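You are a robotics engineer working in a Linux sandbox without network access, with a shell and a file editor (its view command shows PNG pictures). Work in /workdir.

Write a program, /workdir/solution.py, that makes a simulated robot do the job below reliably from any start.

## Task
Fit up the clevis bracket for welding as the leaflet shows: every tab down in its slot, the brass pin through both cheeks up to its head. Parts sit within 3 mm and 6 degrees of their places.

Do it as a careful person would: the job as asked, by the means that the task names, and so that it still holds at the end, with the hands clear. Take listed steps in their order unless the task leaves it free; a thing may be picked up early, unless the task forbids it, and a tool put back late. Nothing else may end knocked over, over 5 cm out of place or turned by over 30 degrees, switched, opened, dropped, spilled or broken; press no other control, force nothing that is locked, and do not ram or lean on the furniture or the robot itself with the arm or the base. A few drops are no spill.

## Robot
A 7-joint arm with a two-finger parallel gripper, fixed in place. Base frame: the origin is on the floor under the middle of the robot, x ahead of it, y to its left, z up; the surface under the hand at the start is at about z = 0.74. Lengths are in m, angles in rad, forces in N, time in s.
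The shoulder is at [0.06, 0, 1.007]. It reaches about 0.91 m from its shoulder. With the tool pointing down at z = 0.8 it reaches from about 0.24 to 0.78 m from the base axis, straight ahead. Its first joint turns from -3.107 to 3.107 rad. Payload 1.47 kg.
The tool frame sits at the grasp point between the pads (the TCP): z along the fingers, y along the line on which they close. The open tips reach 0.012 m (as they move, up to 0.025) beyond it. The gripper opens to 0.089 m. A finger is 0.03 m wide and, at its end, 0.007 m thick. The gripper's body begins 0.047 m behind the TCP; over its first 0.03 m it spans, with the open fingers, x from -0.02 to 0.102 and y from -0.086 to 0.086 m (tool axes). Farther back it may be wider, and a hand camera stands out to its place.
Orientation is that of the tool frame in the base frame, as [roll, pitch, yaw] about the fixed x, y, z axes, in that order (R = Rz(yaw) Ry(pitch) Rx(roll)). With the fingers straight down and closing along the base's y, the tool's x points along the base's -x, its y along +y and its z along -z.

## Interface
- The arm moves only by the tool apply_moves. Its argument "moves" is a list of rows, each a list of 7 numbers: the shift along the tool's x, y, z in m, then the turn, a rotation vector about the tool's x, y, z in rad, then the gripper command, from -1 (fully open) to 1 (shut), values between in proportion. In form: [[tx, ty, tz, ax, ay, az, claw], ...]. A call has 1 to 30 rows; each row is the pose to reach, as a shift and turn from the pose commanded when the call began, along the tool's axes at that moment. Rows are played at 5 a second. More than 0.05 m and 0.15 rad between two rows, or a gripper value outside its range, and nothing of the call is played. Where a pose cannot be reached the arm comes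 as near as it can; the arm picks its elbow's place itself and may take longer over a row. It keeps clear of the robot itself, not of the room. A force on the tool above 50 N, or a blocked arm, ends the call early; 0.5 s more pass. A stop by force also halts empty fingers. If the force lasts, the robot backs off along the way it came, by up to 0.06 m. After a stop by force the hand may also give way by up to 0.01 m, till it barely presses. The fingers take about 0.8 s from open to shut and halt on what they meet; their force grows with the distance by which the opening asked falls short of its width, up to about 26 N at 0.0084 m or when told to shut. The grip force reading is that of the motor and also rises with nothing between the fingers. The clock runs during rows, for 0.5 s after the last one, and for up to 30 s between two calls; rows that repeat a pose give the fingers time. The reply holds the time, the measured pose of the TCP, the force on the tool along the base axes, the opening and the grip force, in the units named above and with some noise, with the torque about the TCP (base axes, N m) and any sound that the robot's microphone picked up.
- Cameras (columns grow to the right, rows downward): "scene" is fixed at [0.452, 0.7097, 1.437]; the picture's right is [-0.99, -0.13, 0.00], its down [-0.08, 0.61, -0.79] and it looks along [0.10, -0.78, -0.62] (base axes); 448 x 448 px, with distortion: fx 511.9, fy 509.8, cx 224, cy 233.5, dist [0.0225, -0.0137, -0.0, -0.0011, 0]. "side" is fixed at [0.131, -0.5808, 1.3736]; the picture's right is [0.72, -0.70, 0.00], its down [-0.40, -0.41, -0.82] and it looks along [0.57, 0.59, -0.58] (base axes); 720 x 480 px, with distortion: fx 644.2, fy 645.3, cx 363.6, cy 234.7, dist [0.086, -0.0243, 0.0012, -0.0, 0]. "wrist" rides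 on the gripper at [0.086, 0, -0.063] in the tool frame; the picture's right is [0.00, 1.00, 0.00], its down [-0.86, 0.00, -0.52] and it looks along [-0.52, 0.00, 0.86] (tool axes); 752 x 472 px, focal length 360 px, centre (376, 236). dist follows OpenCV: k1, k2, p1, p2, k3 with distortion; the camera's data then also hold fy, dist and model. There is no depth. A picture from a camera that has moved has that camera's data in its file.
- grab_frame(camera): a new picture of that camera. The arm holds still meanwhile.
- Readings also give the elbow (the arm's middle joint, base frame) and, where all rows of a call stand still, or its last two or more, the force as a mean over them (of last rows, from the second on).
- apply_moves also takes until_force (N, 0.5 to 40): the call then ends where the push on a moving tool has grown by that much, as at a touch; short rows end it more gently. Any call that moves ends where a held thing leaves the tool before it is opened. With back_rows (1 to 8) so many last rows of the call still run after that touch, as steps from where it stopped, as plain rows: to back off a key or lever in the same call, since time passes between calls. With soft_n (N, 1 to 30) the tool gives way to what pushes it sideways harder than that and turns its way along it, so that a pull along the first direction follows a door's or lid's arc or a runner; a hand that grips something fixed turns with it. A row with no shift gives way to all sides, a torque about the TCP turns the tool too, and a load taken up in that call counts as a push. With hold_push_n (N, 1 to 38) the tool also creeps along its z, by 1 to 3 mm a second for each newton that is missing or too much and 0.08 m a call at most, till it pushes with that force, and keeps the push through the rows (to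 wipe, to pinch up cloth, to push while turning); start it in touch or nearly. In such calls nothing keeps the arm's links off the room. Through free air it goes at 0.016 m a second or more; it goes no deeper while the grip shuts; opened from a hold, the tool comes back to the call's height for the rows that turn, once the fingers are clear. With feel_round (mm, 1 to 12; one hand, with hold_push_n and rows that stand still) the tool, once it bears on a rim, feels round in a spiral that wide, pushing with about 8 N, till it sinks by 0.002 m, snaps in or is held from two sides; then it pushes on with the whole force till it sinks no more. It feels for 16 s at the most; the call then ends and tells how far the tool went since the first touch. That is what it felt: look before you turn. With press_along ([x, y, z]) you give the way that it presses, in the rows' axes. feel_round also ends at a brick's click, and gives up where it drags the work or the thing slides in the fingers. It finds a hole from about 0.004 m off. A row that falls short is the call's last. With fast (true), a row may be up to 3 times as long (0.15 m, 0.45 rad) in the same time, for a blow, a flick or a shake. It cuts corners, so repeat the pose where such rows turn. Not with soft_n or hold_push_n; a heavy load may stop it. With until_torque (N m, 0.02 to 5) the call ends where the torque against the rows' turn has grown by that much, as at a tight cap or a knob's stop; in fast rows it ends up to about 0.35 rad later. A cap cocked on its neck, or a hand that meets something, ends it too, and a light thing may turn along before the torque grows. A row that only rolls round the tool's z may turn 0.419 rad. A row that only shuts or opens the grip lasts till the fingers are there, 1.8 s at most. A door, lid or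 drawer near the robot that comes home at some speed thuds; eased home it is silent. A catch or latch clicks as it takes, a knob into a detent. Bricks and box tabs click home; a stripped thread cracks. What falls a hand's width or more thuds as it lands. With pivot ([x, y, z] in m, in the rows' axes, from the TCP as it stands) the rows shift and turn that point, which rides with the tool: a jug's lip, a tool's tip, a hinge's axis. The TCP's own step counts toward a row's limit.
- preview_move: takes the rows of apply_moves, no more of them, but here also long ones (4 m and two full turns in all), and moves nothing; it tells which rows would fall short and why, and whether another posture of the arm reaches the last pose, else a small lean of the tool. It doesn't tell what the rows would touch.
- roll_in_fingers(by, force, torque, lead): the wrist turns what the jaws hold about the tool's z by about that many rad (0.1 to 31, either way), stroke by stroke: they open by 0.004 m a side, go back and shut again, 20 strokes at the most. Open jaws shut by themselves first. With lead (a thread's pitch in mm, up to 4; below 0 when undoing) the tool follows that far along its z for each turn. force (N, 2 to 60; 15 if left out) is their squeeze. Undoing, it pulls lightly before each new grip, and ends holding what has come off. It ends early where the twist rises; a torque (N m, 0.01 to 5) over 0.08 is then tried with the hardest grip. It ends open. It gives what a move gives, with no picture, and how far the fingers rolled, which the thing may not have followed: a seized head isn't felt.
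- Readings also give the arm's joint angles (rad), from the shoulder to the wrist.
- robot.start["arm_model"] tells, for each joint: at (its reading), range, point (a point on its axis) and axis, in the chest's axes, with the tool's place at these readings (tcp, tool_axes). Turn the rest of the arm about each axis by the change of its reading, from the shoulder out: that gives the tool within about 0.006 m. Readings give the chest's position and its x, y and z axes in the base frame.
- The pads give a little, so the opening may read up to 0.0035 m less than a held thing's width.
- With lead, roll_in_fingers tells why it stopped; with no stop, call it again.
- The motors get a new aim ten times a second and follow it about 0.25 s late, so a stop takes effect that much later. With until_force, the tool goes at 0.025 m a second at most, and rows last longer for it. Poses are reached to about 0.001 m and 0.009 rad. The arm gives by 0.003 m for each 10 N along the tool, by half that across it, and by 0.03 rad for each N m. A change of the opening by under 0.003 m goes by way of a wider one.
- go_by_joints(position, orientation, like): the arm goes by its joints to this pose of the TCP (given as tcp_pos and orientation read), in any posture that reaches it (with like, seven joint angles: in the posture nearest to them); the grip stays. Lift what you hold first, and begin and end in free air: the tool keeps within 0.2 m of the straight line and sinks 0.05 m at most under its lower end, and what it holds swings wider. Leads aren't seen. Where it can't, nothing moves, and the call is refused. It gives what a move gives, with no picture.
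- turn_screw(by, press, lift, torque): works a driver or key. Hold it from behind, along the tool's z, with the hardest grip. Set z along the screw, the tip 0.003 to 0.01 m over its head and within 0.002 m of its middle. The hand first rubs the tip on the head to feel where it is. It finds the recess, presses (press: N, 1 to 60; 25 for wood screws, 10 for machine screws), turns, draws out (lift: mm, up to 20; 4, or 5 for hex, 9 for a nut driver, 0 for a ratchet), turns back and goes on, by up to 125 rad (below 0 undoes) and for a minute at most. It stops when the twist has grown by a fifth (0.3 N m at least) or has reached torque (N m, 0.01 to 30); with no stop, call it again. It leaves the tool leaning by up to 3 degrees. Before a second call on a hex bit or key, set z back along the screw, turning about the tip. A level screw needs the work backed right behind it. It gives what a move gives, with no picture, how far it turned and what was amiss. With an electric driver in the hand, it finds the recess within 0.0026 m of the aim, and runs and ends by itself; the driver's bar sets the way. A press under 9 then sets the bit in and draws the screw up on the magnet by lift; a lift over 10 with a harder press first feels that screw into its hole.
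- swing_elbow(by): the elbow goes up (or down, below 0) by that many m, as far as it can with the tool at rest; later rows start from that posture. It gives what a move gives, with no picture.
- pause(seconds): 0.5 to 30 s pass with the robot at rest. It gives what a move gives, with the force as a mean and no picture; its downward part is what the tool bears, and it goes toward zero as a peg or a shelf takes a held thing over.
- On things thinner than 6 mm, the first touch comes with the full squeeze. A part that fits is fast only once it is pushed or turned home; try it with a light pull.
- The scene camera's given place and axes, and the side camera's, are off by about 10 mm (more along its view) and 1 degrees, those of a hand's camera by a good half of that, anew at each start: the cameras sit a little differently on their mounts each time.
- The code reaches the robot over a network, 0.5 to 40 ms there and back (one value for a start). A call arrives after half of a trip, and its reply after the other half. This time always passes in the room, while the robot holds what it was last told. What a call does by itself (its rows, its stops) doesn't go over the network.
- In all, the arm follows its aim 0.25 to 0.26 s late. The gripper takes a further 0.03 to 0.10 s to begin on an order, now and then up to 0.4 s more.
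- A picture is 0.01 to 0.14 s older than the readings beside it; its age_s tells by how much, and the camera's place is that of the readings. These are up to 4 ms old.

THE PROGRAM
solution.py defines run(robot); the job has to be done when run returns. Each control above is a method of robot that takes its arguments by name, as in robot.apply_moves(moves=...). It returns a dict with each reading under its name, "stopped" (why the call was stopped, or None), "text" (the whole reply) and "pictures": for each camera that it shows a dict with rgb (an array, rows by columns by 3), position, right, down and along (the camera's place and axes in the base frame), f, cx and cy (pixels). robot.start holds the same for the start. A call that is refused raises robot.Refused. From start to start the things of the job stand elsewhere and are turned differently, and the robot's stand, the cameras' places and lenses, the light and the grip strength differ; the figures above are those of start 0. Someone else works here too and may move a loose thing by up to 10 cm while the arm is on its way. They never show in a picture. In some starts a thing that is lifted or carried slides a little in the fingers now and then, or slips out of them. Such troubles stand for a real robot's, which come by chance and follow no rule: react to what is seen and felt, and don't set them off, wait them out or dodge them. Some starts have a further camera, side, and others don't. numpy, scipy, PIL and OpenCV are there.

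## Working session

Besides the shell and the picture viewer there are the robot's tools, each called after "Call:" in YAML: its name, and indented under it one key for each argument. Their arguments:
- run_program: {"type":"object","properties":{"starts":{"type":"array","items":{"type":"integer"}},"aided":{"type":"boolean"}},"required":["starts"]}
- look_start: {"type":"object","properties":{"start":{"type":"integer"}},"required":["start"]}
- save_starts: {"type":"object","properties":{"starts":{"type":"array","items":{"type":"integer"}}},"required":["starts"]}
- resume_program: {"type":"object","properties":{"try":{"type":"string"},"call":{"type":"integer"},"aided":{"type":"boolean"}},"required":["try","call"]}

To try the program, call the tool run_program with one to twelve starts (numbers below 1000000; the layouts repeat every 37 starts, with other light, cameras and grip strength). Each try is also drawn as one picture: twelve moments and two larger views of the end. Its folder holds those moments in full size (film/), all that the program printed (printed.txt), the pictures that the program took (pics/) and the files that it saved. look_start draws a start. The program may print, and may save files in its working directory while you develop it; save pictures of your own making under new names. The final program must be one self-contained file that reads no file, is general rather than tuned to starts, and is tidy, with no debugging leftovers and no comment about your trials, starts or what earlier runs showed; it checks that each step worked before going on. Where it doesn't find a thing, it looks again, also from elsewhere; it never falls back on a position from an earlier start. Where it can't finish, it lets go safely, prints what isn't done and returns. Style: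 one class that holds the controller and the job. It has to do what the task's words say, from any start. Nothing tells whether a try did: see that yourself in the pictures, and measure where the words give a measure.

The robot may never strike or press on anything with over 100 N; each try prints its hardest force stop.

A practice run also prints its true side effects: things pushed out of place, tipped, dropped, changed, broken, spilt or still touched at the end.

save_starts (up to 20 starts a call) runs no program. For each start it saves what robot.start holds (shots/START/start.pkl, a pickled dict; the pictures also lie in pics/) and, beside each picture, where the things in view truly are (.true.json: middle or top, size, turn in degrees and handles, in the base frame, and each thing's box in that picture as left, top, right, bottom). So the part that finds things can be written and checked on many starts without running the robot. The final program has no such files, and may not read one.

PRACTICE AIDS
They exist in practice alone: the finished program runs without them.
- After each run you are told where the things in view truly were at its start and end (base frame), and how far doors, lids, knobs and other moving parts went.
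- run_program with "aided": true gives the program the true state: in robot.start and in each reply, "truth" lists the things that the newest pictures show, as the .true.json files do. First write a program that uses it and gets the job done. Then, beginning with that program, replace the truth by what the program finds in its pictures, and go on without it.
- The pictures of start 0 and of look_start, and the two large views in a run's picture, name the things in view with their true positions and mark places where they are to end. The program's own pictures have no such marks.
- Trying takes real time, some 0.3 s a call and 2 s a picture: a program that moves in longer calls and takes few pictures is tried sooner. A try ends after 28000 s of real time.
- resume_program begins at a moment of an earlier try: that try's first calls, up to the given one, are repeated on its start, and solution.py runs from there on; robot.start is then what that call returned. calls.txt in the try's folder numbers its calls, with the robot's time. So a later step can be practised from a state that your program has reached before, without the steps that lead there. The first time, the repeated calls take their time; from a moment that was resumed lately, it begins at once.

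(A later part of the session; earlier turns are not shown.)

```bash
cd /workdir && for s in 0 17; do echo == $s; n=$(grep -n 'SLID' runs/015_start$s/dbg.txt | tail -1 | cut -d: -f1); n=$(grep -n 'PLAN pin' runs/015_start$s/dbg.txt | tail -1 | cut -d: -f1); sed -n "$((n-12)),$((n+42))p" runs/015_start$s/dbg.txt | cut -c1-210; done; grep -E 'INSERT|SLID True|pregrasp|feel' runs/015_start17/dbg.txt | cut -c1-250
```

```text
== 0
  c361 t676 n7 [ 0.554 -0.023  0.892  1.552  0.     0.   ] e[-1.  -0.2  1.3] w[ 2. -4.  2.] F[-0.8, 0.4, -0.4] q[-0.2  0.   0.9  1.5] 0.0886 
      fit pin 0.54 [574.7  -9.4 806.2] [89.9  0.   0. ] from first 0.5mm views [91, 92, 93]
   found rel [  0.3 -10.   48.6] [90.  0.  0.] cpu 2.5
      truth [0.575, -0.001, 0.807] -180.0 90 est-true [-0.3  1.6 -0.8]
PLAN pin pick [ 0.575 -0.046  0.818  1.57   0.    -0.   ] put [ 0.574 -0.044  0.82   1.57  -0.     0.   ] width 0.024 cost 0.00 0 room 2.2 3.6 cpu 0.1
  c363 t680 n3 [ 0.554 -0.023  0.892  1.552  0.     0.   ] e[-0.3  0.2  1.3] w[ 2. -4.  2.] F[-0.7, 0.2, 1.2] q[-0.2  0.   0.9  1.5] 0.0403 
  c364 t681 n4 [ 0.575 -0.046  0.863  1.57   0.    -0.   ] e[-0.3 -0.3  0.4] w[ 0. -4.  0.] F[0.2, 0.2, 0.6] q[-0.2  0.1  0.9  1.4] 0.0403 
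   pregrasp belief 0.49 pic 94
  c366 t684 n5 [ 0.575 -0.046  0.818  1.57   0.    -0.   ] e[-0.2  1.1 -0.6] w[ 0. -4.  0.] F[0.5, -0.4, 0.4] q[-0.2  0.1  0.7  1.4] 0.0403 until_force=10 
  c367 t686 n3 [ 0.575 -0.046  0.818  1.57   0.    -0.   ] e[-0.1  1.2  0.7] w[ 0. -4.  0.] F[-0.9, 0.8, -0.9] q[-0.2  0.1  0.7  1.4] 0.0234 
  c368 t690 n9 [ 0.575 -0.134  0.818  1.57   0.    -0.   ] e[0.6 0.3 1.3] w[-2. -4.  0.] F[-0.5, 0.4, -0.2] q[-0.2  0.1  0.8  1.2] 0.0231 until_force=20 
   PICKED [-1.2  0.  -0.7] [-0.  0. -0.]
PLAN pin pick [ 0.575 -0.134  0.82   1.57   0.002 -0.004] put [ 0.574 -0.043  0.82   1.57  -0.     0.   ] width 0.024 cost 0.00 0 room 8.2 2.5 cpu 0.0
  c369 t694 n15 [ 0.434 -0.136  0.82   1.57  -0.     0.   ] e[-0.2 -0.3  0.1] w[-2. -4. -0.] F[0.4, -0.3, -1.6] q[-0.3  0.   0.6  1.2] 0.0231 
   SLID False pic 95 [0. 0. 0.] [-0.  0.  0.]
      truth [0.434, -0.092, 0.809] 178.0 90 est-true [ 0.2  1.3 -1.4]
  c371 t698 n15 [ 0.574 -0.136  0.82   1.57  -0.     0.   ] e[ 0.3  0.4 -0.1] w[-2. -4. -0.] F[-0.3, 0.2, -1.8] q[-0.2  0.1  0.8  1.2] 0.0231 
  c372 t699 n2 [ 0.574 -0.124  0.82   1.57  -0.     0.   ] e[-0.3  0.4  0.1] w[-2. -2. -0.] F[0.2, -0.1, -1.4] q[-0.2  0.1  0.8  1.3] 0.0231 until_force=8 
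  c373 t700 n2 [ 0.574 -0.124  0.82   1.57  -0.     0.   ] e[ 0.8 -0.4  0.5] w[-2. -4. -0.] F[1.0, -0.2, -1.0] q[-0.2  0.1  0.8  1.3] 0.0231 
  c374 t702 n2 [ 0.574 -0.123  0.82   1.57  -0.     0.   ] e[ 0.7 -0.1 -0.1] w[-2. -4. -0.] F[0.2, -0.2, -1.5] q[-0.2  0.1  0.8  1.3] 0.0231 
  c375 t706 n9 [ 0.574 -0.037  0.82   1.57  -0.     0.   ] e[ 0.2 -1.6 -0.7] w[-5. -6. -4.] F[1.6, -2.9, -1.6] q[-0.2  0.1  0.7  1.4] 0.0231 until_force=15 
   INSERT True foot [ 0.   3.6 -1.4]
  c376 t707 n3 [ 0.574 -0.037  0.82   1.57  -0.     0.   ] e[ 0.8 -0.4 -0.8] w[ 2. -6. -4.] F[1.3, -2.3, 0.4] q[-0.2  0.1  0.7  1.4] 0.0324 
  c377 t709 n5 [ 0.573 -0.037  0.865  1.57  -0.     0.   ] e[ 0.4 -0.4 -0.2] w[ 3. -4. -4.] F[0.6, -0.5, -0.1] q[-0.2  0.1  0.9  1.5] 0.0327 until_force=10 
FIND pin lost=False c377
  c378 t711 n4 [ 0.554 -0.018  0.892  1.564  0.     0.   ] e[ 0.4  1.2 -1.3] w[0. 2. 2.] F[-0.8, 0.2, -0.6] q[-0.2  0.   0.9  1.5] 0.0327 
  c379 t712 n3 [ 0.554 -0.018  0.892  1.564  0.     0.   ] e[ 0.5  0.8 -1.4] w[2. 2. 0.] F[0.1, 0.6, 0.1] q[-0.2  0.   0.9  1.5] 0.0887 
  c381 t715 n7 [0.465 0.053 0.892 1.564 0.    0.   ] e[ 0.2 -0.4  0.4] w[0. 2. 2.] F[0.8, 0.8, 0.4] q[-0.1 -0.   0.9  1.7] 0.0887 
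  c384 t722 n30 [0.554 0.01  0.892 4.705 0.    0.   ] e[ 0.6 -0.2 -0.3] w[0. 2. 0.] F[0.2, 0.2, -0.5] q[-0.1  0.   0.9 -1.6] 0.0887 
      fit pin 0.63 [574.5  -7.2 806.2] [90.2  0.  -1.1] from first 3.8mm views [96, 97, 98]
   found rel [ 0.1 -7.9 48.6] [90.3  0.  -1.1] cpu 2.7
      truth [0.575, 0.002, 0.807] 180.0 90 est-true [-0.5  0.8 -0.6]
  c386 t727 n9 [0.48  0.01  1.01  4.705 0.    0.   ] e[-0.7 -0.4 -0.6] w[ 0.  2. -2.] F[-0.6, 0.4, 0.2] q[-0.1 -0.   1.2 -1.5] 0.0887 
  c388 t730 n9 [0.554 0.015 0.892 4.714 0.    0.   ] e[ 0.3 -0.3  0.3] w[-2.  4. -1.] F[-0.5, 0.5, -0.4] q[-0.1  0.   0.9 -1.6] 0.0887 
  c391 t737 n30 [0.464 0.057 0.892 1.572 0.    0.   ] e[-0.3 -0.1 -0.3] w[ 2. -2.  3.] F[-0.8, -0.2, -0.4] q[-0.  -0.   0.9  1.7] 0.0887 
  c393 t739 n7 [ 0.554 -0.013  0.892  1.572  0.     0.   ] e[-0.9 -1.   0.4] w[ 2. -2.  3.] F[1.1, -0.2, 0.1] q[-0.1  0.   0.9  1.5] 0.0887 
      fit web 0.28 [567.6   1.3 768.2] [-83.5  -7.3   7.2] from first 10.6mm views [99, 100, 101]
FIND web lost=False c394
  c395 t742 n4 [ 0.554 -0.014  0.892  1.571  0.     0.   ] e[-0.5 -0.3  0.5] w[ 2. -2.  4.] F[-0.8, -0.6, 0.2] q[-0.1  0.   0.9  1.5] 0.0887 
  c397 t744 n7 [0.464 0.056 0.892 1.571 0.    0.   ] e[-0.6  0.8  0.8] w[ 2. -2.  4.] F[-0.3, -0.5, 0.4] q[-0.  -0.   0.9  1.7] 0.0887 
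  c400 t751 n30 [0.554 0.014 0.892 4.713 0.    0.   ] e[-0.4  0.2  0.7] w[-2.  4. -4.] F[-0.2, 0.4, -0.5] q[-0.   0.   0.9 -1.5] 0.0887 
      fit web 0.34 [569.4   1.  775.5] [-87.6  10.9   0.8] from first 8.7mm views [102, 103, 104]
  c402 t754 n6 [0.544 0.064 0.947 4.713 0.    0.   ] e[0.2 1.  1. ] w[ 0.  2. -2.] F[-0.1, -0.5, -0.3] q[ 0.  -0.   1.1 -1.4] 0.0887 
  c404 t758 n17 [0.568 0.    0.947 3.142 0.    0.   ] e[-0.6  0.5  0.6] w[-2.  4.  3.] F[0.9, 0.3, 0.3] q[-0.1  0.   1.1 -0. ] 0.0887 
  c406 t762 n17 [0.474 0.026 0.947 1.571 0.    0.   ] e[0.2 0.4 0.5] w[ 0. -2.  2.] F[1.0, -0.6, 0.3] q[-0.2 -0.   1.   1.7] 0.0887 
  c408 t764 n7 [ 0.574 -0.064  0.947  1.571  0.     0.   ] e[-0.3 -0.5 -0.1] w[2. 0. 2.] F[0.1, -0.7, -0.3] q[-0.3  0.1  1.1  1.4] 0.0887 
      fit web 0.15 [572.3 -62.9 773.5] [ -5.7 -12.2   2.7] from first 55.8mm views [105, 106, 107, 108]
  c411 t776 n32 [ 0.5   -0.42   1.04   4.712  0.     0.   ] e[-0.6  0.2  0.7] w[-0. -2. -1.] F[0.7, 0.2, -0.1] q[-0.2  0.1  1.5 -2.4] 0.0887 
  c413 t778 n8 [ 0.6   -0.3    1.04   4.712  0.     0.   ] e[-2.4  1.2 -1.2] w[-0. -2. -1.] F[-0.5, -0.3, -0.8] q[-0.1  0.1  1.5 -2.1] 0.0887 
  c415 t780 n8 [ 0.5   -0.18   1.04   4.712  0.     0.   ] e[-2.6  1.8  0.2] w[-0. -4. -1.] F[-1.9, 0.1, 0.5] q[-0.1 -0.   1.3 -2. ] 0.0887 
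  c417 t782 n8 [ 0.6   -0.06   1.04   4.712  0.     0.   ] e[ 0.   0.4 -3.1] w[-0. -2. -1.] F[-0.1, 0.7, 0.1] q[ 0.  -0.   1.4 -1.7] 0.0887 
  c419 t785 n8 [0.5   0.06  1.04  4.712 0.    0.   ] e[ 0.2  2.3 -1.1] w[-0. -4. -1.] F[0.1, -0.2, 0.4] q[ 0.2  0.   1.3 -1.4] 0.0887 
  c421 t787 n8 [0.6   0.18  1.04  4.712 0.    0.   ] e[-0.3  1.5 -1.4] w[-0. -2. -1.] F[0.0, -0.3, -0.3] q[ 0.3 -0.1  1.4 -1.2] 0.0887 
  c423 t789 n8 [0.5   0.3   1.04  4.712 0.    0.   ] e[ 1.  -0.3  0.5] w[-0. -4. -1.] F[-0.7, -0.1, -0.4] q[ 0.4 -0.1  1.4 -0.9] 0.0887 
  c425 t791 n7 [0.569 0.396 1.04  4.712 0.    0.   ] e[0.2 1.2 0.8] w[-0. -4. -1.] F[0.8, 0.6, -0.5] q[ 0.3 -0.2  1.6 -0.8] 0.0887 
== 17
      fit pin 0.82 [535.2  -2.2 749.7] [89.6  0.   3.2] from first 0.2mm views [85, 86, 87]
   found rel [-140.  -102.7   -6.9] [89.6  0.   3.2] cpu 2.6
      truth [0.535, 0.007, 0.75] -84.0 87 est-true [ 0.3  0.7 -0.8]
PLAN pin pick [ 0.535 -0.038  0.768  1.564  0.056  0.   ] put [ 0.675  0.056  0.823  1.57  -0.     0.   ] width 0.024 cost 0.60 0 room 5.9 3.5 cpu 0.1
  c324 t614 n3 [0.515 0.012 0.891 4.708 0.    0.   ] e[ 0.2  0.5 -0.3] w[-3.  2. -2.] F[-0.1, 0.3, -0.4] q[-0.  -0.   0.9 -1.5] 0.0399 
  c326 t622 n32 [ 0.535 -0.038  0.813  1.564  0.056  0.   ] e[-0.1 -0.1  1.3] w[0. 1. 2.] F[0.2, -0.7, 0.4] q[-0.2 -0.   0.7  1.5] 0.0399 
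   pregrasp belief 0.63 pic 88
  c328 t623 n2 [ 0.535 -0.038  0.812  1.564  0.056  0.   ] e[-0.2 -0.3  1.3] w[ 0. -2.  2.] F[0.2, 0.4, -0.2] q[-0.2 -0.   0.7  1.5] 0.0399 
  c329 t625 n5 [ 0.535 -0.038  0.767  1.564  0.056  0.   ] e[-0.2 -0.2 -0. ] w[ 2. -2.  2.] F[-0.4, -0.8, 0.2] q[-0.1 -0.   0.6  1.5] 0.0399 until_force=10 
  c330 t627 n3 [ 0.535 -0.038  0.767  1.564  0.056  0.   ] e[-0.2 -0.2  0.1] w[ 2. -2.  2.] F[-0.3, -0.3, 0.6] q[-0.1 -0.   0.6  1.5] 0.0237 
  c331 t628 n3 [ 0.535 -0.038  0.787  1.564  0.056  0.   ] e[ 0.1 -0.2  0.4] w[-1. -2.  2.] F[1.4, -0.3, -1.5] q[-0.1 -0.   0.6  1.5] 0.0237 until_force=20 
   PICKED [0.1 0.  0.9] [-0.   0.  -0.1]
PLAN pin pick [ 0.535 -0.038  0.787  1.566  0.057 -0.002] put [ 0.675  0.056  0.822  1.57  -0.002  0.   ] width 0.024 cost 0.60 0 room 8.2 3.5 cpu 0.0
  c332 t630 n6 [ 0.535 -0.037  0.822  1.57  -0.002  0.   ] e[ 0.4 -0.2  0.7] w[-4. -2. -3.] F[0.0, -0.1, -1.0] q[-0.1  0.   0.7  1.5] 0.0237 
   SLID False pic 89 [-0.  0.  0.] [ 0.  0. -0.]
      truth [0.536, 0.008, 0.808] -18.0 90 est-true [-0.1  1.2 -0.8]
  c334 t634 n15 [ 0.675 -0.037  0.822  1.57  -0.002  0.   ] e[-0.  -0.1 -0. ] w[ 2. -2. -1.] F[0.2, 0.0, -2.3] q[-0.1  0.1  0.9  1.5] 0.0237 
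  c335 t635 n2 [ 0.675 -0.025  0.822  1.57  -0.002  0.   ] e[0.5 0.3 0.2] w[ 2. -2. -1.] F[0.4, 0.5, -2.2] q[-0.1  0.1  0.9  1.5] 0.0237 until_force=8 
  c336 t636 n2 [ 0.675 -0.025  0.821  1.57  -0.002  0.   ] e[0.8 0.5 0.6] w[ 2. -2. -1.] F[0.5, -0.9, -1.6] q[-0.1  0.1  0.9  1.5] 0.0237 
  c337 t637 n2 [ 0.674 -0.026  0.821  1.57  -0.002  0.   ] e[-0.1  0.2  0.2] w[ 2. -2. -1.] F[0.0, -0.4, -2.2] q[-0.1  0.1  0.9  1.5] 0.0237 
  c338 t638 n2 [ 0.675 -0.025  0.821  1.57  -0.002  0.   ] e[0.7 0.3 0.1] w[ 2. -2. -1.] F[-0.5, 0.3, -3.0] q[-0.1  0.1  0.9  1.5] 0.0237 
  c339 t642 n9 [ 0.675  0.061  0.821  1.57  -0.002  0.   ] e[ 0.5 -1.9  0.4] w[-0. -2. -3.] F[-1.3, -1.6, -1.1] q[-0.1  0.1  0.9  1.6] 0.0237 until_force=15 
   INSERT True foot [ 0.6  2.9 -0. ]
  c340 t643 n3 [ 0.675  0.061  0.821  1.57  -0.002  0.   ] e[ 0.3 -0.3 -0.1] w[-0. -2. -3.] F[-0.2, -1.2, 1.1] q[-0.1  0.1  0.9  1.6] 0.0339 
  c341 t645 n5 [ 0.675  0.061  0.866  1.57  -0.002  0.   ] e[ 0.  -0.5  0.2] w[-0. -4. -3.] F[-0.1, -0.5, -1.1] q[-0.1  0.1  1.   1.6] 0.0339 until_force=10 
FIND pin lost=False c341
  c342 t647 n5 [0.658 0.078 0.891 1.724 0.    0.   ] e[ 0.2 -0.3 -0.2] w[ 3.  0. -4.] F[-0.2, -0.5, -0.5] q[-0.1  0.1  1.1  1.5] 0.0339 
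  c343 t649 n3 [0.658 0.078 0.891 1.724 0.    0.   ] e[ 0.2 -0.3 -0.2] w[ 3.  0. -4.] F[0.4, -0.4, 0.9] q[-0.1  0.1  1.1  1.5] 0.0888 
  c345 t651 n7 [0.558 0.134 0.891 1.724 0.    0.   ] e[ 0.6 -1.2 -1.6] w[ 3.  0. -4.] F[0.2, 0.4, 0.4] q[-0.1  0.   0.9  1.7] 0.0888 
  c348 t658 n30 [0.654 0.106 0.891 4.866 0.    0.   ] e[ 0.2 -0.2 -0.4] w[-2.  1. -1.] F[0.5, -0.1, -0.7] q[ 0.3 -0.2  1.1 -1.4] 0.0888 
      fit pin 0.57 [675.7  92.1 805.7] [89.9  0.  -0. ] from first 3.2mm views [90, 91, 92]
   found rel [ 0.4 -8.3 49. ] [90.  0. -0.] cpu 2.7
      truth [0.675, 0.1, 0.807] 0.0 90 est-true [ 0.7  2.1 -1.3]
  c350 t663 n11 [0.48  0.106 1.009 4.866 0.    0.   ] e[ 0.3 -0.6 -0.9] w[-2.  1. -3.] F[0.1, 0.0, -0.7] q[ 0.4  0.1  1.2 -1.5] 0.0888 
  c352 t667 n11 [0.653 0.111 0.891 4.874 0.    0.   ] e[-0.1  0.5  0.7] w[-3.  4. -3.] F[0.2, 0.3, -1.0] q[ 0.  -0.   1.1 -1.5] 0.0888 
  c355 t674 n30 [0.558 0.138 0.891 1.733 0.    0.   ] e[0.4 0.3 0.2] w[ 3. -3.  2.] F[-0.5, -0.5, -0.2] q[-0.4  0.1  0.9  1.6] 0.0888 
  c357 t676 n7 [0.658 0.083 0.891 1.733 0.    0.   ] e[-0.  -0.8  0.6] w[ 2. -1.  2.] F[-0.3, -0.4, 0.0] q[-0.5  0.3  1.1  1.4] 0.0888 
      fit web 0.24 [675.  100.8 771. ] [87.4  0.2  0.9] from first 1.5mm views [93, 94, 95]
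FIND web lost=False c358
  c359 t679 n4 [0.658 0.083 0.891 1.733 0.    0.   ] e[-0.3 -0.9  0.7] w[ 1. -1. -0.] F[0.5, 0.3, 0.6] q[-0.5  0.3  1.1  1.4] 0.0888 
  c361 t681 n7 [0.558 0.138 0.891 1.733 0.    0.   ] e[ 0.  -0.5  0.4] w[ 2. -1.  2.] F[0.0, 0.7, 0.4] q[-0.5  0.2  0.9  1.6] 0.0888 
  c364 t689 n30 [0.653 0.111 0.891 4.874 0.    0.   ] e[ 0.3 -0.6  0. ] w[-4. -3.  2.] F[-0.5, -1.3, -0.2] q[-0.   0.   1.1 -1.6] 0.0888 
      fit web 0.17 [675.5 100.5 770.7] [91.  -1.2 -0.8] from first 0.3mm views [96, 97, 98]
  c366 t692 n6 [0.636 0.159 0.946 4.874 0.    0.   ] e[ 0.8 -0.2 -0.2] w[-3. -2.  0.] F[0.1, -0.2, 0.8] q[ 0.  -0.   1.2 -1.5] 0.0888 
  c368 t696 n17 [0.67  0.1   0.946 3.303 0.    0.   ] e[ 0.3 -0.3  0.2] w[-1. -3.  1.] F[-0.1, 0.0, 0.4] q[-0.2  0.1  1.2 -0.1] 0.0888 
  c370 t700 n17 [0.573 0.11  0.946 1.733 0.    0.   ] e[ 0.1  0.2 -0.6] w[ 3. -3. -3.] F[0.3, 0.1, 0.3] q[-0.5  0.1  1.1  1.5] 0.0888 
  c372 t702 n7 [0.686 0.037 0.946 1.733 0.    0.   ] e[-0.3  0.4 -0.1] w[ 0. -2. -1.] F[-0.2, 0.6, 0.5] q[-0.5  0.3  1.3  1.3] 0.0888 
      fit web 0.00 [707.4 146.4 757.1] [94.9  5.   4.2] from first 1.5mm views [99, 100, 101, 102]
  c375 t715 n30 [0.569 0.396 1.039 4.712 0.    0.   ] e[-0.7 -0.3 -0.4] w[-0. -0. -2.] F[-0.2, -0.2, 0.5] q[ 0.1 -0.1  1.6 -0.9] 0.0888 
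  c377 t717 n7 [0.5   0.3   1.039 4.712 0.    0.   ] e[-1.1 -0.8 -0.6] w[-0. -0. -2.] F[0.0, 0.7, 0.1] q[ 0.1 -0.   1.3 -1. ] 0.0888 
  c379 t719 n8 [0.6   0.18  1.039 4.712 0.    0.   ] e[-0.1 -0.4  0.4] w[-0. -0. -2.] F[-0.5, 0.8, -0.1] q[-0.   0.   1.4 -1.2] 0.0888 
  c381 t721 n8 [0.5   0.06  1.039 4.712 0.    0.   ] e[-0.7 -0.1 -0.5] w[-0. -0. -2.] F[0.3, 0.1, 0.2] q[-0.1 -0.   1.3 -1.4] 0.0888 
  c383 t724 n8 [ 0.6   -0.06   1.039  4.712  0.     0.   ] e[ 1.3 -0.3  0.2] w[-0. -0. -2.] F[0.8, -0.3, 0.7] q[-0.2  0.   1.4 -1.7] 0.0888 
  c385 t726 n8 [ 0.5   -0.18   1.039  4.712  0.     0.   ] e[0.3 0.9 0.2] w[-0. -0. -2.] F[-0.3, 0.1, 0.6] q[-0.3 -0.   1.3 -2. ] 0.0888 
  c387 t728 n8 [ 0.6   -0.3    1.039  4.712  0.     0.   ] e[ 0.6  0.5 -0.1] w[-0. -0. -2.] F[0.5, -0.5, 0.0] q[-0.4  0.2  1.5 -2.2] 0.0888 
   pregrasp belief 0.94 pic 19
   INSERT True foot [-0.   0.1  0.1]
   pregrasp belief 0.99 pic 27
   INSERT True foot [0.7 0.1 0.1]
   pregrasp belief 0.99 pic 35
   INSERT True foot [-0.1 -0.   0.7]
   pregrasp belief 0.97 pic 43
   INSERT True foot [-0.   0.9  0.2]
   pregrasp belief 0.94 pic 51
   INSERT True foot [ 0.3  0.2 -0.2]
   pregrasp belief 0.97 pic 59
  c230 t437 n4 [ 0.703  0.052  0.802  1.57  -0.002  0.   ] e[-0.4 -1.5 -8.4] w[ 1. -2.  4.] F[-0.4, -1.3, 0.8] q[-0.1  0.1  0.9  1.6] 0.0061 hold_push_n=12 feel_round=4 in row 4: it sank and bears again, or is held from the tool went since the first 
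   INSERT True foot [-0.2 -1.6 -0.5]
   pregrasp belief 0.97 pic 67
   SLID True pic 68 [-1.4  0.1 -0.2] [0.  0.  2.8]
   INSERT True foot [0.4 0.3 0.3]
   pregrasp belief 0.31 pic 76
   SLID True pic 77 [ -1.7   0.  -11.1] [ 0.   0.  23.2]
   pregrasp belief 0.63 pic 88
   INSERT True foot [ 0.6  2.9 -0. ]
```

```bash
cd /workdir && n=$(grep -n 'SLID False pic 87' runs/015_start0/dbg.txt | cut -d: -f1); sed -n "$((n-8)),$((n+24))p" runs/015_start0/dbg.txt | cut -c1-210; n=$(grep -n 'pic 76' runs/015_start17/dbg.txt | cut -d: -f1); sed -n "$((n-8)),$((n+34))p" runs/015_start17/dbg.txt | cut -c1-210; for f in runs/010_start*/dbg.txt runs/009_start*/dbg.txt; do grep -A3 '   tip' $f | grep -E 'tip|truth' | cut -c1-90 | tr '\n' ' '; grep -B1 '   tip' $f | head -1 | sed 's/.*\] \[.*\]  \[/[/' | cut -c1-40; done
```

```text
   pregrasp belief 0.44 pic 86
  c332 t622 n2 [ 0.529 -0.258  0.821  1.572  0.003  0.   ] e[0.  0.8 0.7] w[-1.  2.  3.] F[-0.1, 0.2, 0.6] q[-0.2  0.1  0.8  1. ] 0.0402 
  c333 t624 n5 [ 0.529 -0.258  0.776  1.572  0.003  0.   ] e[-0.1  0.1  1. ] w[-1.  2.  1.] F[-0.1, -0.5, 0.3] q[-0.2  0.1  0.7  1. ] 0.0402 until_force=10 
  c334 t626 n3 [ 0.529 -0.258  0.776  1.572  0.003  0.   ] e[0.4 0.2 1.2] w[-1.  0.  1.] F[1.9, 0.2, 0.1] q[-0.2  0.1  0.7  1. ] 0.0234 
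  c335 t627 n3 [ 0.529 -0.258  0.796  1.572  0.003  0.   ] e[-0.6 -0.7 -0.4] w[-3.  2.  2.] F[0.2, 0.7, -2.7] q[-0.2  0.1  0.7  1. ] 0.0234 until_force=20 
   PICKED [ 0.7  0.  -0.7] [-0.   0.   0.1]
PLAN pin pick [ 0.528 -0.259  0.796  1.574  0.006  0.002] put [ 0.574 -0.045  0.82   1.57   0.001  0.   ] width 0.024 cost 0.00 0 room 8.2 4.3 cpu 0.0
  c336 t630 n15 [ 0.434 -0.138  0.82   1.57   0.001  0.   ] e[-0.5  0.7 -0.2] w[-1.  0.  3.] F[-0.5, 0.5, -2.3] q[-0.2  0.   0.6  1.2] 0.0234 
   SLID False pic 87 [-0.  0.  0.] [-0.  0.  0.]
      truth [0.434, -0.091, 0.809] -171.0 90 est-true [-0.3  1.3 -1.6]
  c338 t634 n15 [ 0.574 -0.138  0.82   1.57   0.001  0.   ] e[-0.5  0.6 -0.8] w[-1.  0.  3.] F[-0.2, 0.2, -1.7] q[-0.1  0.1  0.8  1.3] 0.0234 
  c339 t636 n2 [ 0.574 -0.126  0.82   1.57   0.001  0.   ] e[-0.2  0.3 -0.7] w[-1.  0.  3.] F[-0.2, 0.8, -1.9] q[-0.1  0.1  0.8  1.3] 0.0234 until_force=8 
  c340 t636 n2 [ 0.575 -0.126  0.821  1.57   0.001  0.   ] e[0.4 0.5 0.1] w[-1.  0.  3.] F[0.0, -0.3, -2.3] q[-0.1  0.1  0.8  1.3] 0.0234 
  c341 t638 n2 [ 0.574 -0.126  0.82   1.57   0.001  0.   ] e[ 0.8 -0.5 -0.5] w[-1.  0.  3.] F[-0.2, 0.2, -1.9] q[-0.1  0.1  0.8  1.3] 0.0234 
  c342 t638 n2 [ 0.574 -0.125  0.821  1.57   0.001  0.   ] e[ 0.3 -0.2 -0.1] w[-1.  0.  3.] F[-0.2, -0.2, -2.2] q[-0.1  0.1  0.8  1.3] 0.0234 
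  c343 t642 n9 [ 0.574 -0.039  0.821  1.57   0.001  0.   ] e[ 0.4 -1.3 -0.2] w[-6.  2.  3.] F[-0.3, -2.3, -4.7] q[-0.1  0.   0.8  1.5] 0.0234 until_force=15 
   INSERT True foot [-0.3  3.9 -0.3]
  c344 t644 n3 [ 0.574 -0.039  0.821  1.57   0.001  0.   ] e[ 0.7 -0.3  0.4] w[-1.  1.  3.] F[0.5, 0.9, 0.1] q[-0.1  0.   0.8  1.5] 0.0327 
  c345 t646 n5 [ 0.574 -0.039  0.866  1.57   0.001  0.   ] e[ 0.5  0.7 -0.9] w[-1.  1.  3.] F[0.4, 0.1, 0.0] q[-0.1  0.   0.9  1.5] 0.0327 until_force=10 
FIND pin lost=False c345
  c346 t647 n4 [ 0.554 -0.017  0.892  1.564  0.     0.   ] e[ 0.3  0.3 -0.9] w[-0. -1. -1.] F[-0.9, -0.4, 0.0] q[-0.1  0.   0.9  1.5] 0.0327 
  c347 t649 n3 [ 0.554 -0.017  0.892  1.564  0.     0.   ] e[ 0.4  0.3 -0.9] w[-0. -1. -1.] F[-0.5, -0.7, 0.3] q[-0.1  0.   0.9  1.5] 0.0886 
  c349 t651 n7 [0.465 0.053 0.892 1.564 0.    0.   ] e[-1.3  0.8 -0.7] w[-2. -1. -1.] F[0.2, 0.5, -0.2] q[-0.  -0.   0.9  1.7] 0.0886 
  c352 t658 n30 [0.554 0.011 0.892 4.706 0.    0.   ] e[-0.3  0.4  0.1] w[-1.  0.  4.] F[0.1, -0.6, 0.1] q[-0.  -0.   0.9 -1.5] 0.0886 
      fit pin 0.56 [574.7  -9.5 805.9] [90.3  0.  -0.3] from first 6.2mm views [88, 89, 90]
   found rel [  0.3 -10.2  48.3] [90.3  0.  -0.3] cpu 2.6
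      truth [0.575, -0.001, 0.807] -180.0 90 est-true [-0.4  1.5 -1. ]
  c354 t663 n9 [0.48  0.011 1.01  4.706 0.    0.   ] e[ 0.9 -0.  -1.1] w[-1.  0.  2.] F[0.1, -0.6, 0.8] q[ 0.  -0.   1.2 -1.5] 0.0886 
FIND pin lost=False c355
  c356 t666 n9 [0.555 0.005 0.892 4.694 0.    0.   ] e[-1.9  0.7 -0. ] w[-2. -0. -2.] F[0.6, -0.7, 0.3] q[-0.1  0.   0.9 -1.6] 0.0886 
  c359 t674 n30 [0.466 0.049 0.892 1.552 0.    0.   ] e[ 0.5 -0.1  0.4] w[ 2. -4.  2.] F[-0.1, 0.0, 0.1] q[-0.1 -0.   0.9  1.7] 0.0886 
  c361 t676 n7 [ 0.554 -0.023  0.892  1.552  0.     0.   ] e[-1.  -0.2  1.3] w[ 2. -4.  2.] F[-0.8, 0.4, -0.4] q[-0.2  0.   0.9  1.5] 0.0886 
      fit pin 0.54 [574.7  -9.4 806.2] [89.9  0.   0. ] from first 0.5mm views [91, 92, 93]
  c281 t538 n30 [ 0.534 -0.043  0.891  1.362  0.     0.   ] e[0.7 0.5 0.1] w[-1. -4. -0.] F[-0.2, 0.8, -1.3] q[-0.5  0.1  0.9  1.6] 0.0889 
  c283 t540 n7 [ 0.608 -0.13   0.891  1.362  0.     0.   ] e[ 0.2  0.8 -0.4] w[ 0.  2. -0.] F[0.3, 0.9, -0.2] q[-0.5  0.3  1.   1.4] 0.0889 
      fit pin 0.72 [ 630.4 -120.8  764.2] [90.   0.   0.2] from first 1.5mm views [73, 74, 75]
   found rel [ -44.8 -221.2    7.5] [90.   0.   0.2] cpu 1.8
      truth [0.63, -0.112, 0.766] -91.0 90 est-true [ 0.4  1.2 -1.9]
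PLAN pin pick [ 0.63  -0.157  0.776  1.57   0.004  0.   ] put [ 0.675  0.056  0.819  1.57  -0.     0.   ] width 0.024 cost 0.00 0 room 4.2 3.3 cpu 0.0
  c285 t544 n3 [ 0.608 -0.13   0.891  1.362  0.     0.   ] e[ 0.1  0.8 -0.7] w[ 0.  2. -0.] F[-0.1, 0.3, -0.8] q[-0.5  0.3  1.   1.4] 0.0395 
  c286 t546 n6 [ 0.63  -0.157  0.821  1.57   0.004  0.   ] e[ 0.1 -0.5 -0.6] w[ 0. -0.  0.] F[0.0, -1.1, -0.1] q[-0.5  0.3  0.9  1.1] 0.0395 
   pregrasp belief 0.31 pic 76
  c288 t547 n2 [ 0.63  -0.157  0.822  1.57   0.004  0.   ] e[ 0.2 -0.8 -0.9] w[ 0. -0.  0.] F[-0.4, -0.5, 0.3] q[-0.5  0.3  0.9  1.1] 0.0395 
  c289 t548 n2 [ 0.63  -0.156  0.822  1.57   0.004  0.   ] e[ 0.6 -0.3 -0.1] w[ 0. -0.  0.] F[-0.5, 0.0, -0.2] q[-0.5  0.3  0.9  1.1] 0.0395 
  c290 t549 n2 [ 0.63  -0.157  0.822  1.57   0.004  0.   ] e[0.1 0.4 0.5] w[ 0. -0.  0.] F[0.3, -0.7, -0.4] q[-0.5  0.3  0.9  1.1] 0.0395 
  c291 t551 n5 [ 0.63  -0.157  0.777  1.57   0.004  0.   ] e[ 0.  -0.2 -0.4] w[ 0. -0.  0.] F[-0.3, -0.3, 1.2] q[-0.4  0.4  0.8  1.1] 0.0395 until_force=10 
  c292 t552 n3 [ 0.63  -0.157  0.777  1.57   0.004  0.   ] e[ 0.1  0.2 -0.4] w[ 0. -0.  0.] F[0.0, -0.2, 0.2] q[-0.4  0.4  0.8  1.1] 0.0235 
  c293 t554 n3 [ 0.63  -0.157  0.797  1.57   0.004  0.   ] e[-0.2  0.  -0.2] w[-1. -0.  0.] F[-0.4, 0.5, -2.6] q[-0.4  0.3  0.9  1.1] 0.0235 until_force=20 
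   PICKED [-0.6  0.   0.1] [-0.  0. -0.]
PLAN pin pick [ 0.63  -0.157  0.796  1.571  0.005 -0.   ] put [ 0.675  0.057  0.819  1.57  -0.     0.   ] width 0.024 cost 0.00 0 room 8.2 2.9 cpu 0.0
  c294 t557 n15 [ 0.535 -0.036  0.819  1.57  -0.     0.   ] e[-0.4  0.  -0. ] w[ 4.  4. -2.] F[0.2, 0.5, -1.9] q[-0.5  0.2  0.7  1.3] 0.0235 
   SLID True pic 77 [ -1.7   0.  -11.1] [ 0.   0.  23.2]
      truth [0.535, 0.008, 0.809] 173.0 90 est-true [ -0.1  -0.9 -17.3]
PRINT Setback: the hand has no room to handle the pin.
  c296 t561 n8 [ 0.535 -0.036  0.739  1.57  -0.     0.   ] e[-0.4 -1.  26.6] w[-2. -2. -1.] F[0.2, -0.1, -2.0] q[-0.4  0.3  0.6  1.3] 0.0235 until_force=5 in row 7: the force on the tool changed by as much
  c297 t562 n3 [ 0.535 -0.037  0.765  1.57  -0.     0.   ] e[0.1 0.9 0.1] w[-2. -2. -1.] F[-0.3, -0.5, -0.2] q[-0.4  0.3  0.6  1.3] 0.0338 
  c298 t565 n5 [ 0.535 -0.037  0.81   1.57  -0.     0.   ] e[0.2 0.7 0.4] w[-2. -4. -1.] F[0.2, 0.0, -1.4] q[-0.5  0.2  0.7  1.3] 0.0338 until_force=10 
  c299 t567 n10 [ 0.48  -0.037  1.009  1.57   0.     0.   ] e[-0.5  1.4  0.5] w[-2. -2. -1.] F[-0.3, 0.5, 0.8] q[-0.5 -0.1  1.2  1.6] 0.0338 
FIND pin lost=True c300
  c301 t570 n6 [ 0.535 -0.067  0.946  1.564  0.     0.   ] e[-0.6  0.1  0.2] w[-2. -0. -1.] F[0.0, -0.6, 0.5] q[ 0.  -0.   1.   1.4] 0.0338 
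  c302 t572 n3 [ 0.535 -0.067  0.946  1.564  0.     0.   ] e[-0.6  0.1  0.4] w[-2. -0. -1.] F[-0.1, 0.2, 0.4] q[ 0.  -0.   1.   1.4] 0.089 
  c304 t574 n7 [0.435 0.023 0.946 1.564 0.    0.   ] e[-0.2  0.1 -1. ] w[-2. -2. -1.] F[0.0, 0.3, -0.4] q[0.1 0.  1.  1.6] 0.089 
  c306 t578 n17 [ 0.529 -0.003  0.946  3.135  0.     0.   ] e[ 0.   0.  -0.7] w[-2.  4. -0.] F[0.7, -0.1, -0.2] q[-0. -0.  1.  0.] 0.089 
  c308 t582 n17 [0.505 0.061 0.946 4.706 0.    0.   ] e[-0.2  0.4  0.3] w[-2. -4.  3.] F[-0.1, -0.1, -0.2] q[ 0.   0.   1.  -1.4] 0.089 
      fit pin 0.81 [535.1  -2.3 749.8] [89.6  0.   3.1] from first 1.1mm views [78, 79, 80, 81]
  c310 t588 n6 [0.515 0.012 0.891 4.708 0.    0.   ] e[-0.4  0.6 -0.3] w[-2. -2. -1.] F[-0.2, -0.7, 0.7] q[-0.   0.   0.9 -1.5] 0.089 
  c313 t595 n30 [0.425 0.054 0.891 1.566 0.    0.   ] e[0.  0.2 0.1] w[-2.  0.  2.] F[0.4, 0.2, -0.5] q[0.2 0.1 0.9 1.7] 0.089 
  c315 t597 n7 [ 0.515 -0.016  0.891  1.566  0.     0.   ] e[ 0.9 -0.3 -1. ] w[-2.  0.  2.] F[0.8, 0.0, -0.8] q[ 0.1 -0.   0.9  1.5] 0.089 
      fit pin 0.83 [535.2  -2.1 749.7] [89.5  0.   3.1] from first 0.2mm views [82, 83, 84]
   found rel [-140.1 -102.6   -7. ] [89.5  0.   3.1] cpu 6.4
      truth [0.535, 0.007, 0.75] -84.0 87 est-true [ 0.3  0.9 -0.9]
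FIND pin lost=False c316
  c317 t601 n4 [ 0.515 -0.016  0.891  1.566  0.     0.   ] e[ 0.7 -0.2  0.1] w[-2.  0.  1.] F[0.2, 0.1, 0.9] q[ 0.1 -0.   0.9  1.5] 0.089 
  c319 t603 n7 [0.425 0.054 0.891 1.566 0.    0.   ] e[-0.4 -0.4  0.1] w[-2.  0.  1.] F[0.0, -0.3, 0.3] q[0.2 0.1 0.9 1.7] 0.089 
  c322 t610 n30 [0.515 0.012 0.891 4.708 0.    0.   ] e[ 0.3  0.5 -0.2] w[-3.  2. -2.] F[0.6, 0.7, 0.8] q[-0.  -0.   0.9 -1.5] 0.089 
      fit pin 0.82 [535.2  -2.2 749.7] [89.6  0.   3.2] from first 0.2mm views [85, 86, 87]
   tip [-0.2 51.7 49.8]    truth alignment pin [0.574, -0.001, 0.807] 180.0 90 in tool [ 33.    1.6 117.8] [0.3, -5.8, 0.1] [-0.34  0.28  2.04 -1.5
   tip [-0.4 52.5 49.9]    truth alignment pin [0.625, 0.002, 0.807] -76.0 90 in tool [ 37.6   1.7 112.4] [0.6, -3.6, -2.8] [-0.44  0.42  1.81 -1.
   tip [ 0.8 52.4 49.3]    truth alignment pin [0.575, 0.052, 0.807] -107.0 90 in tool [ 40.6  -1.4 111.7] [0.4, -3.4, -2.7] [-0.24  0.27  2.04 -1.
   tip [ 0.4 54.  49.5]    truth alignment pin [0.626, 0.05, 0.805] 114.0 102 in tool [ 39.3  -0.3 114.4] [0.3, -1.2, -1.3] [-0.34  0.41  1.82 -1.
   tip [-0.1 52.7 49. ]    truth alignment pin [0.575, 0.002, 0.807] 179.0 90 in tool [ 39.1   1.2 112.2] [0.7, -2.2, -3.9] [-0.22  0.16  2.04 -1.
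   tip [ 0.5 51.8 48.9]    truth alignment pin [0.675, 0.102, 0.807] -170.0 90 in tool [ 44.4  -0.6 109.9] [-1.9, -2.5, 3.6] [-0.29  0.5   1.54 -1.
   tip [ 0.8 53.3 49.4]    truth alignment pin [0.625, 0.102, 0.807] -28.0 90 in tool [ 36.9  -0.4 112.8] [-1.3, -2.3, -0.6] [-0.29  0.46  1.8  -1
   tip [ 0.2 52.5 48.8]    truth alignment pin [0.625, 0.102, 0.807] -180.0 90 in tool [ 39.1   1.9 114.2] [2.0, -2.4, -2.4] [-0.29  0.45  1.81 -1.
   tip [ 1.  52.8 49.2]    truth alignment pin [0.625, 0.05, 0.807] -105.0 90 in tool [ 37.7   1.5 111.3] [-1.9, -4.4, -2.7] [-0.34  0.41  1.81 -1grep: runs/009_start*/dbg.txt: No such file or directory
grep: runs/009_start*/dbg.txt: No such file or directory
```

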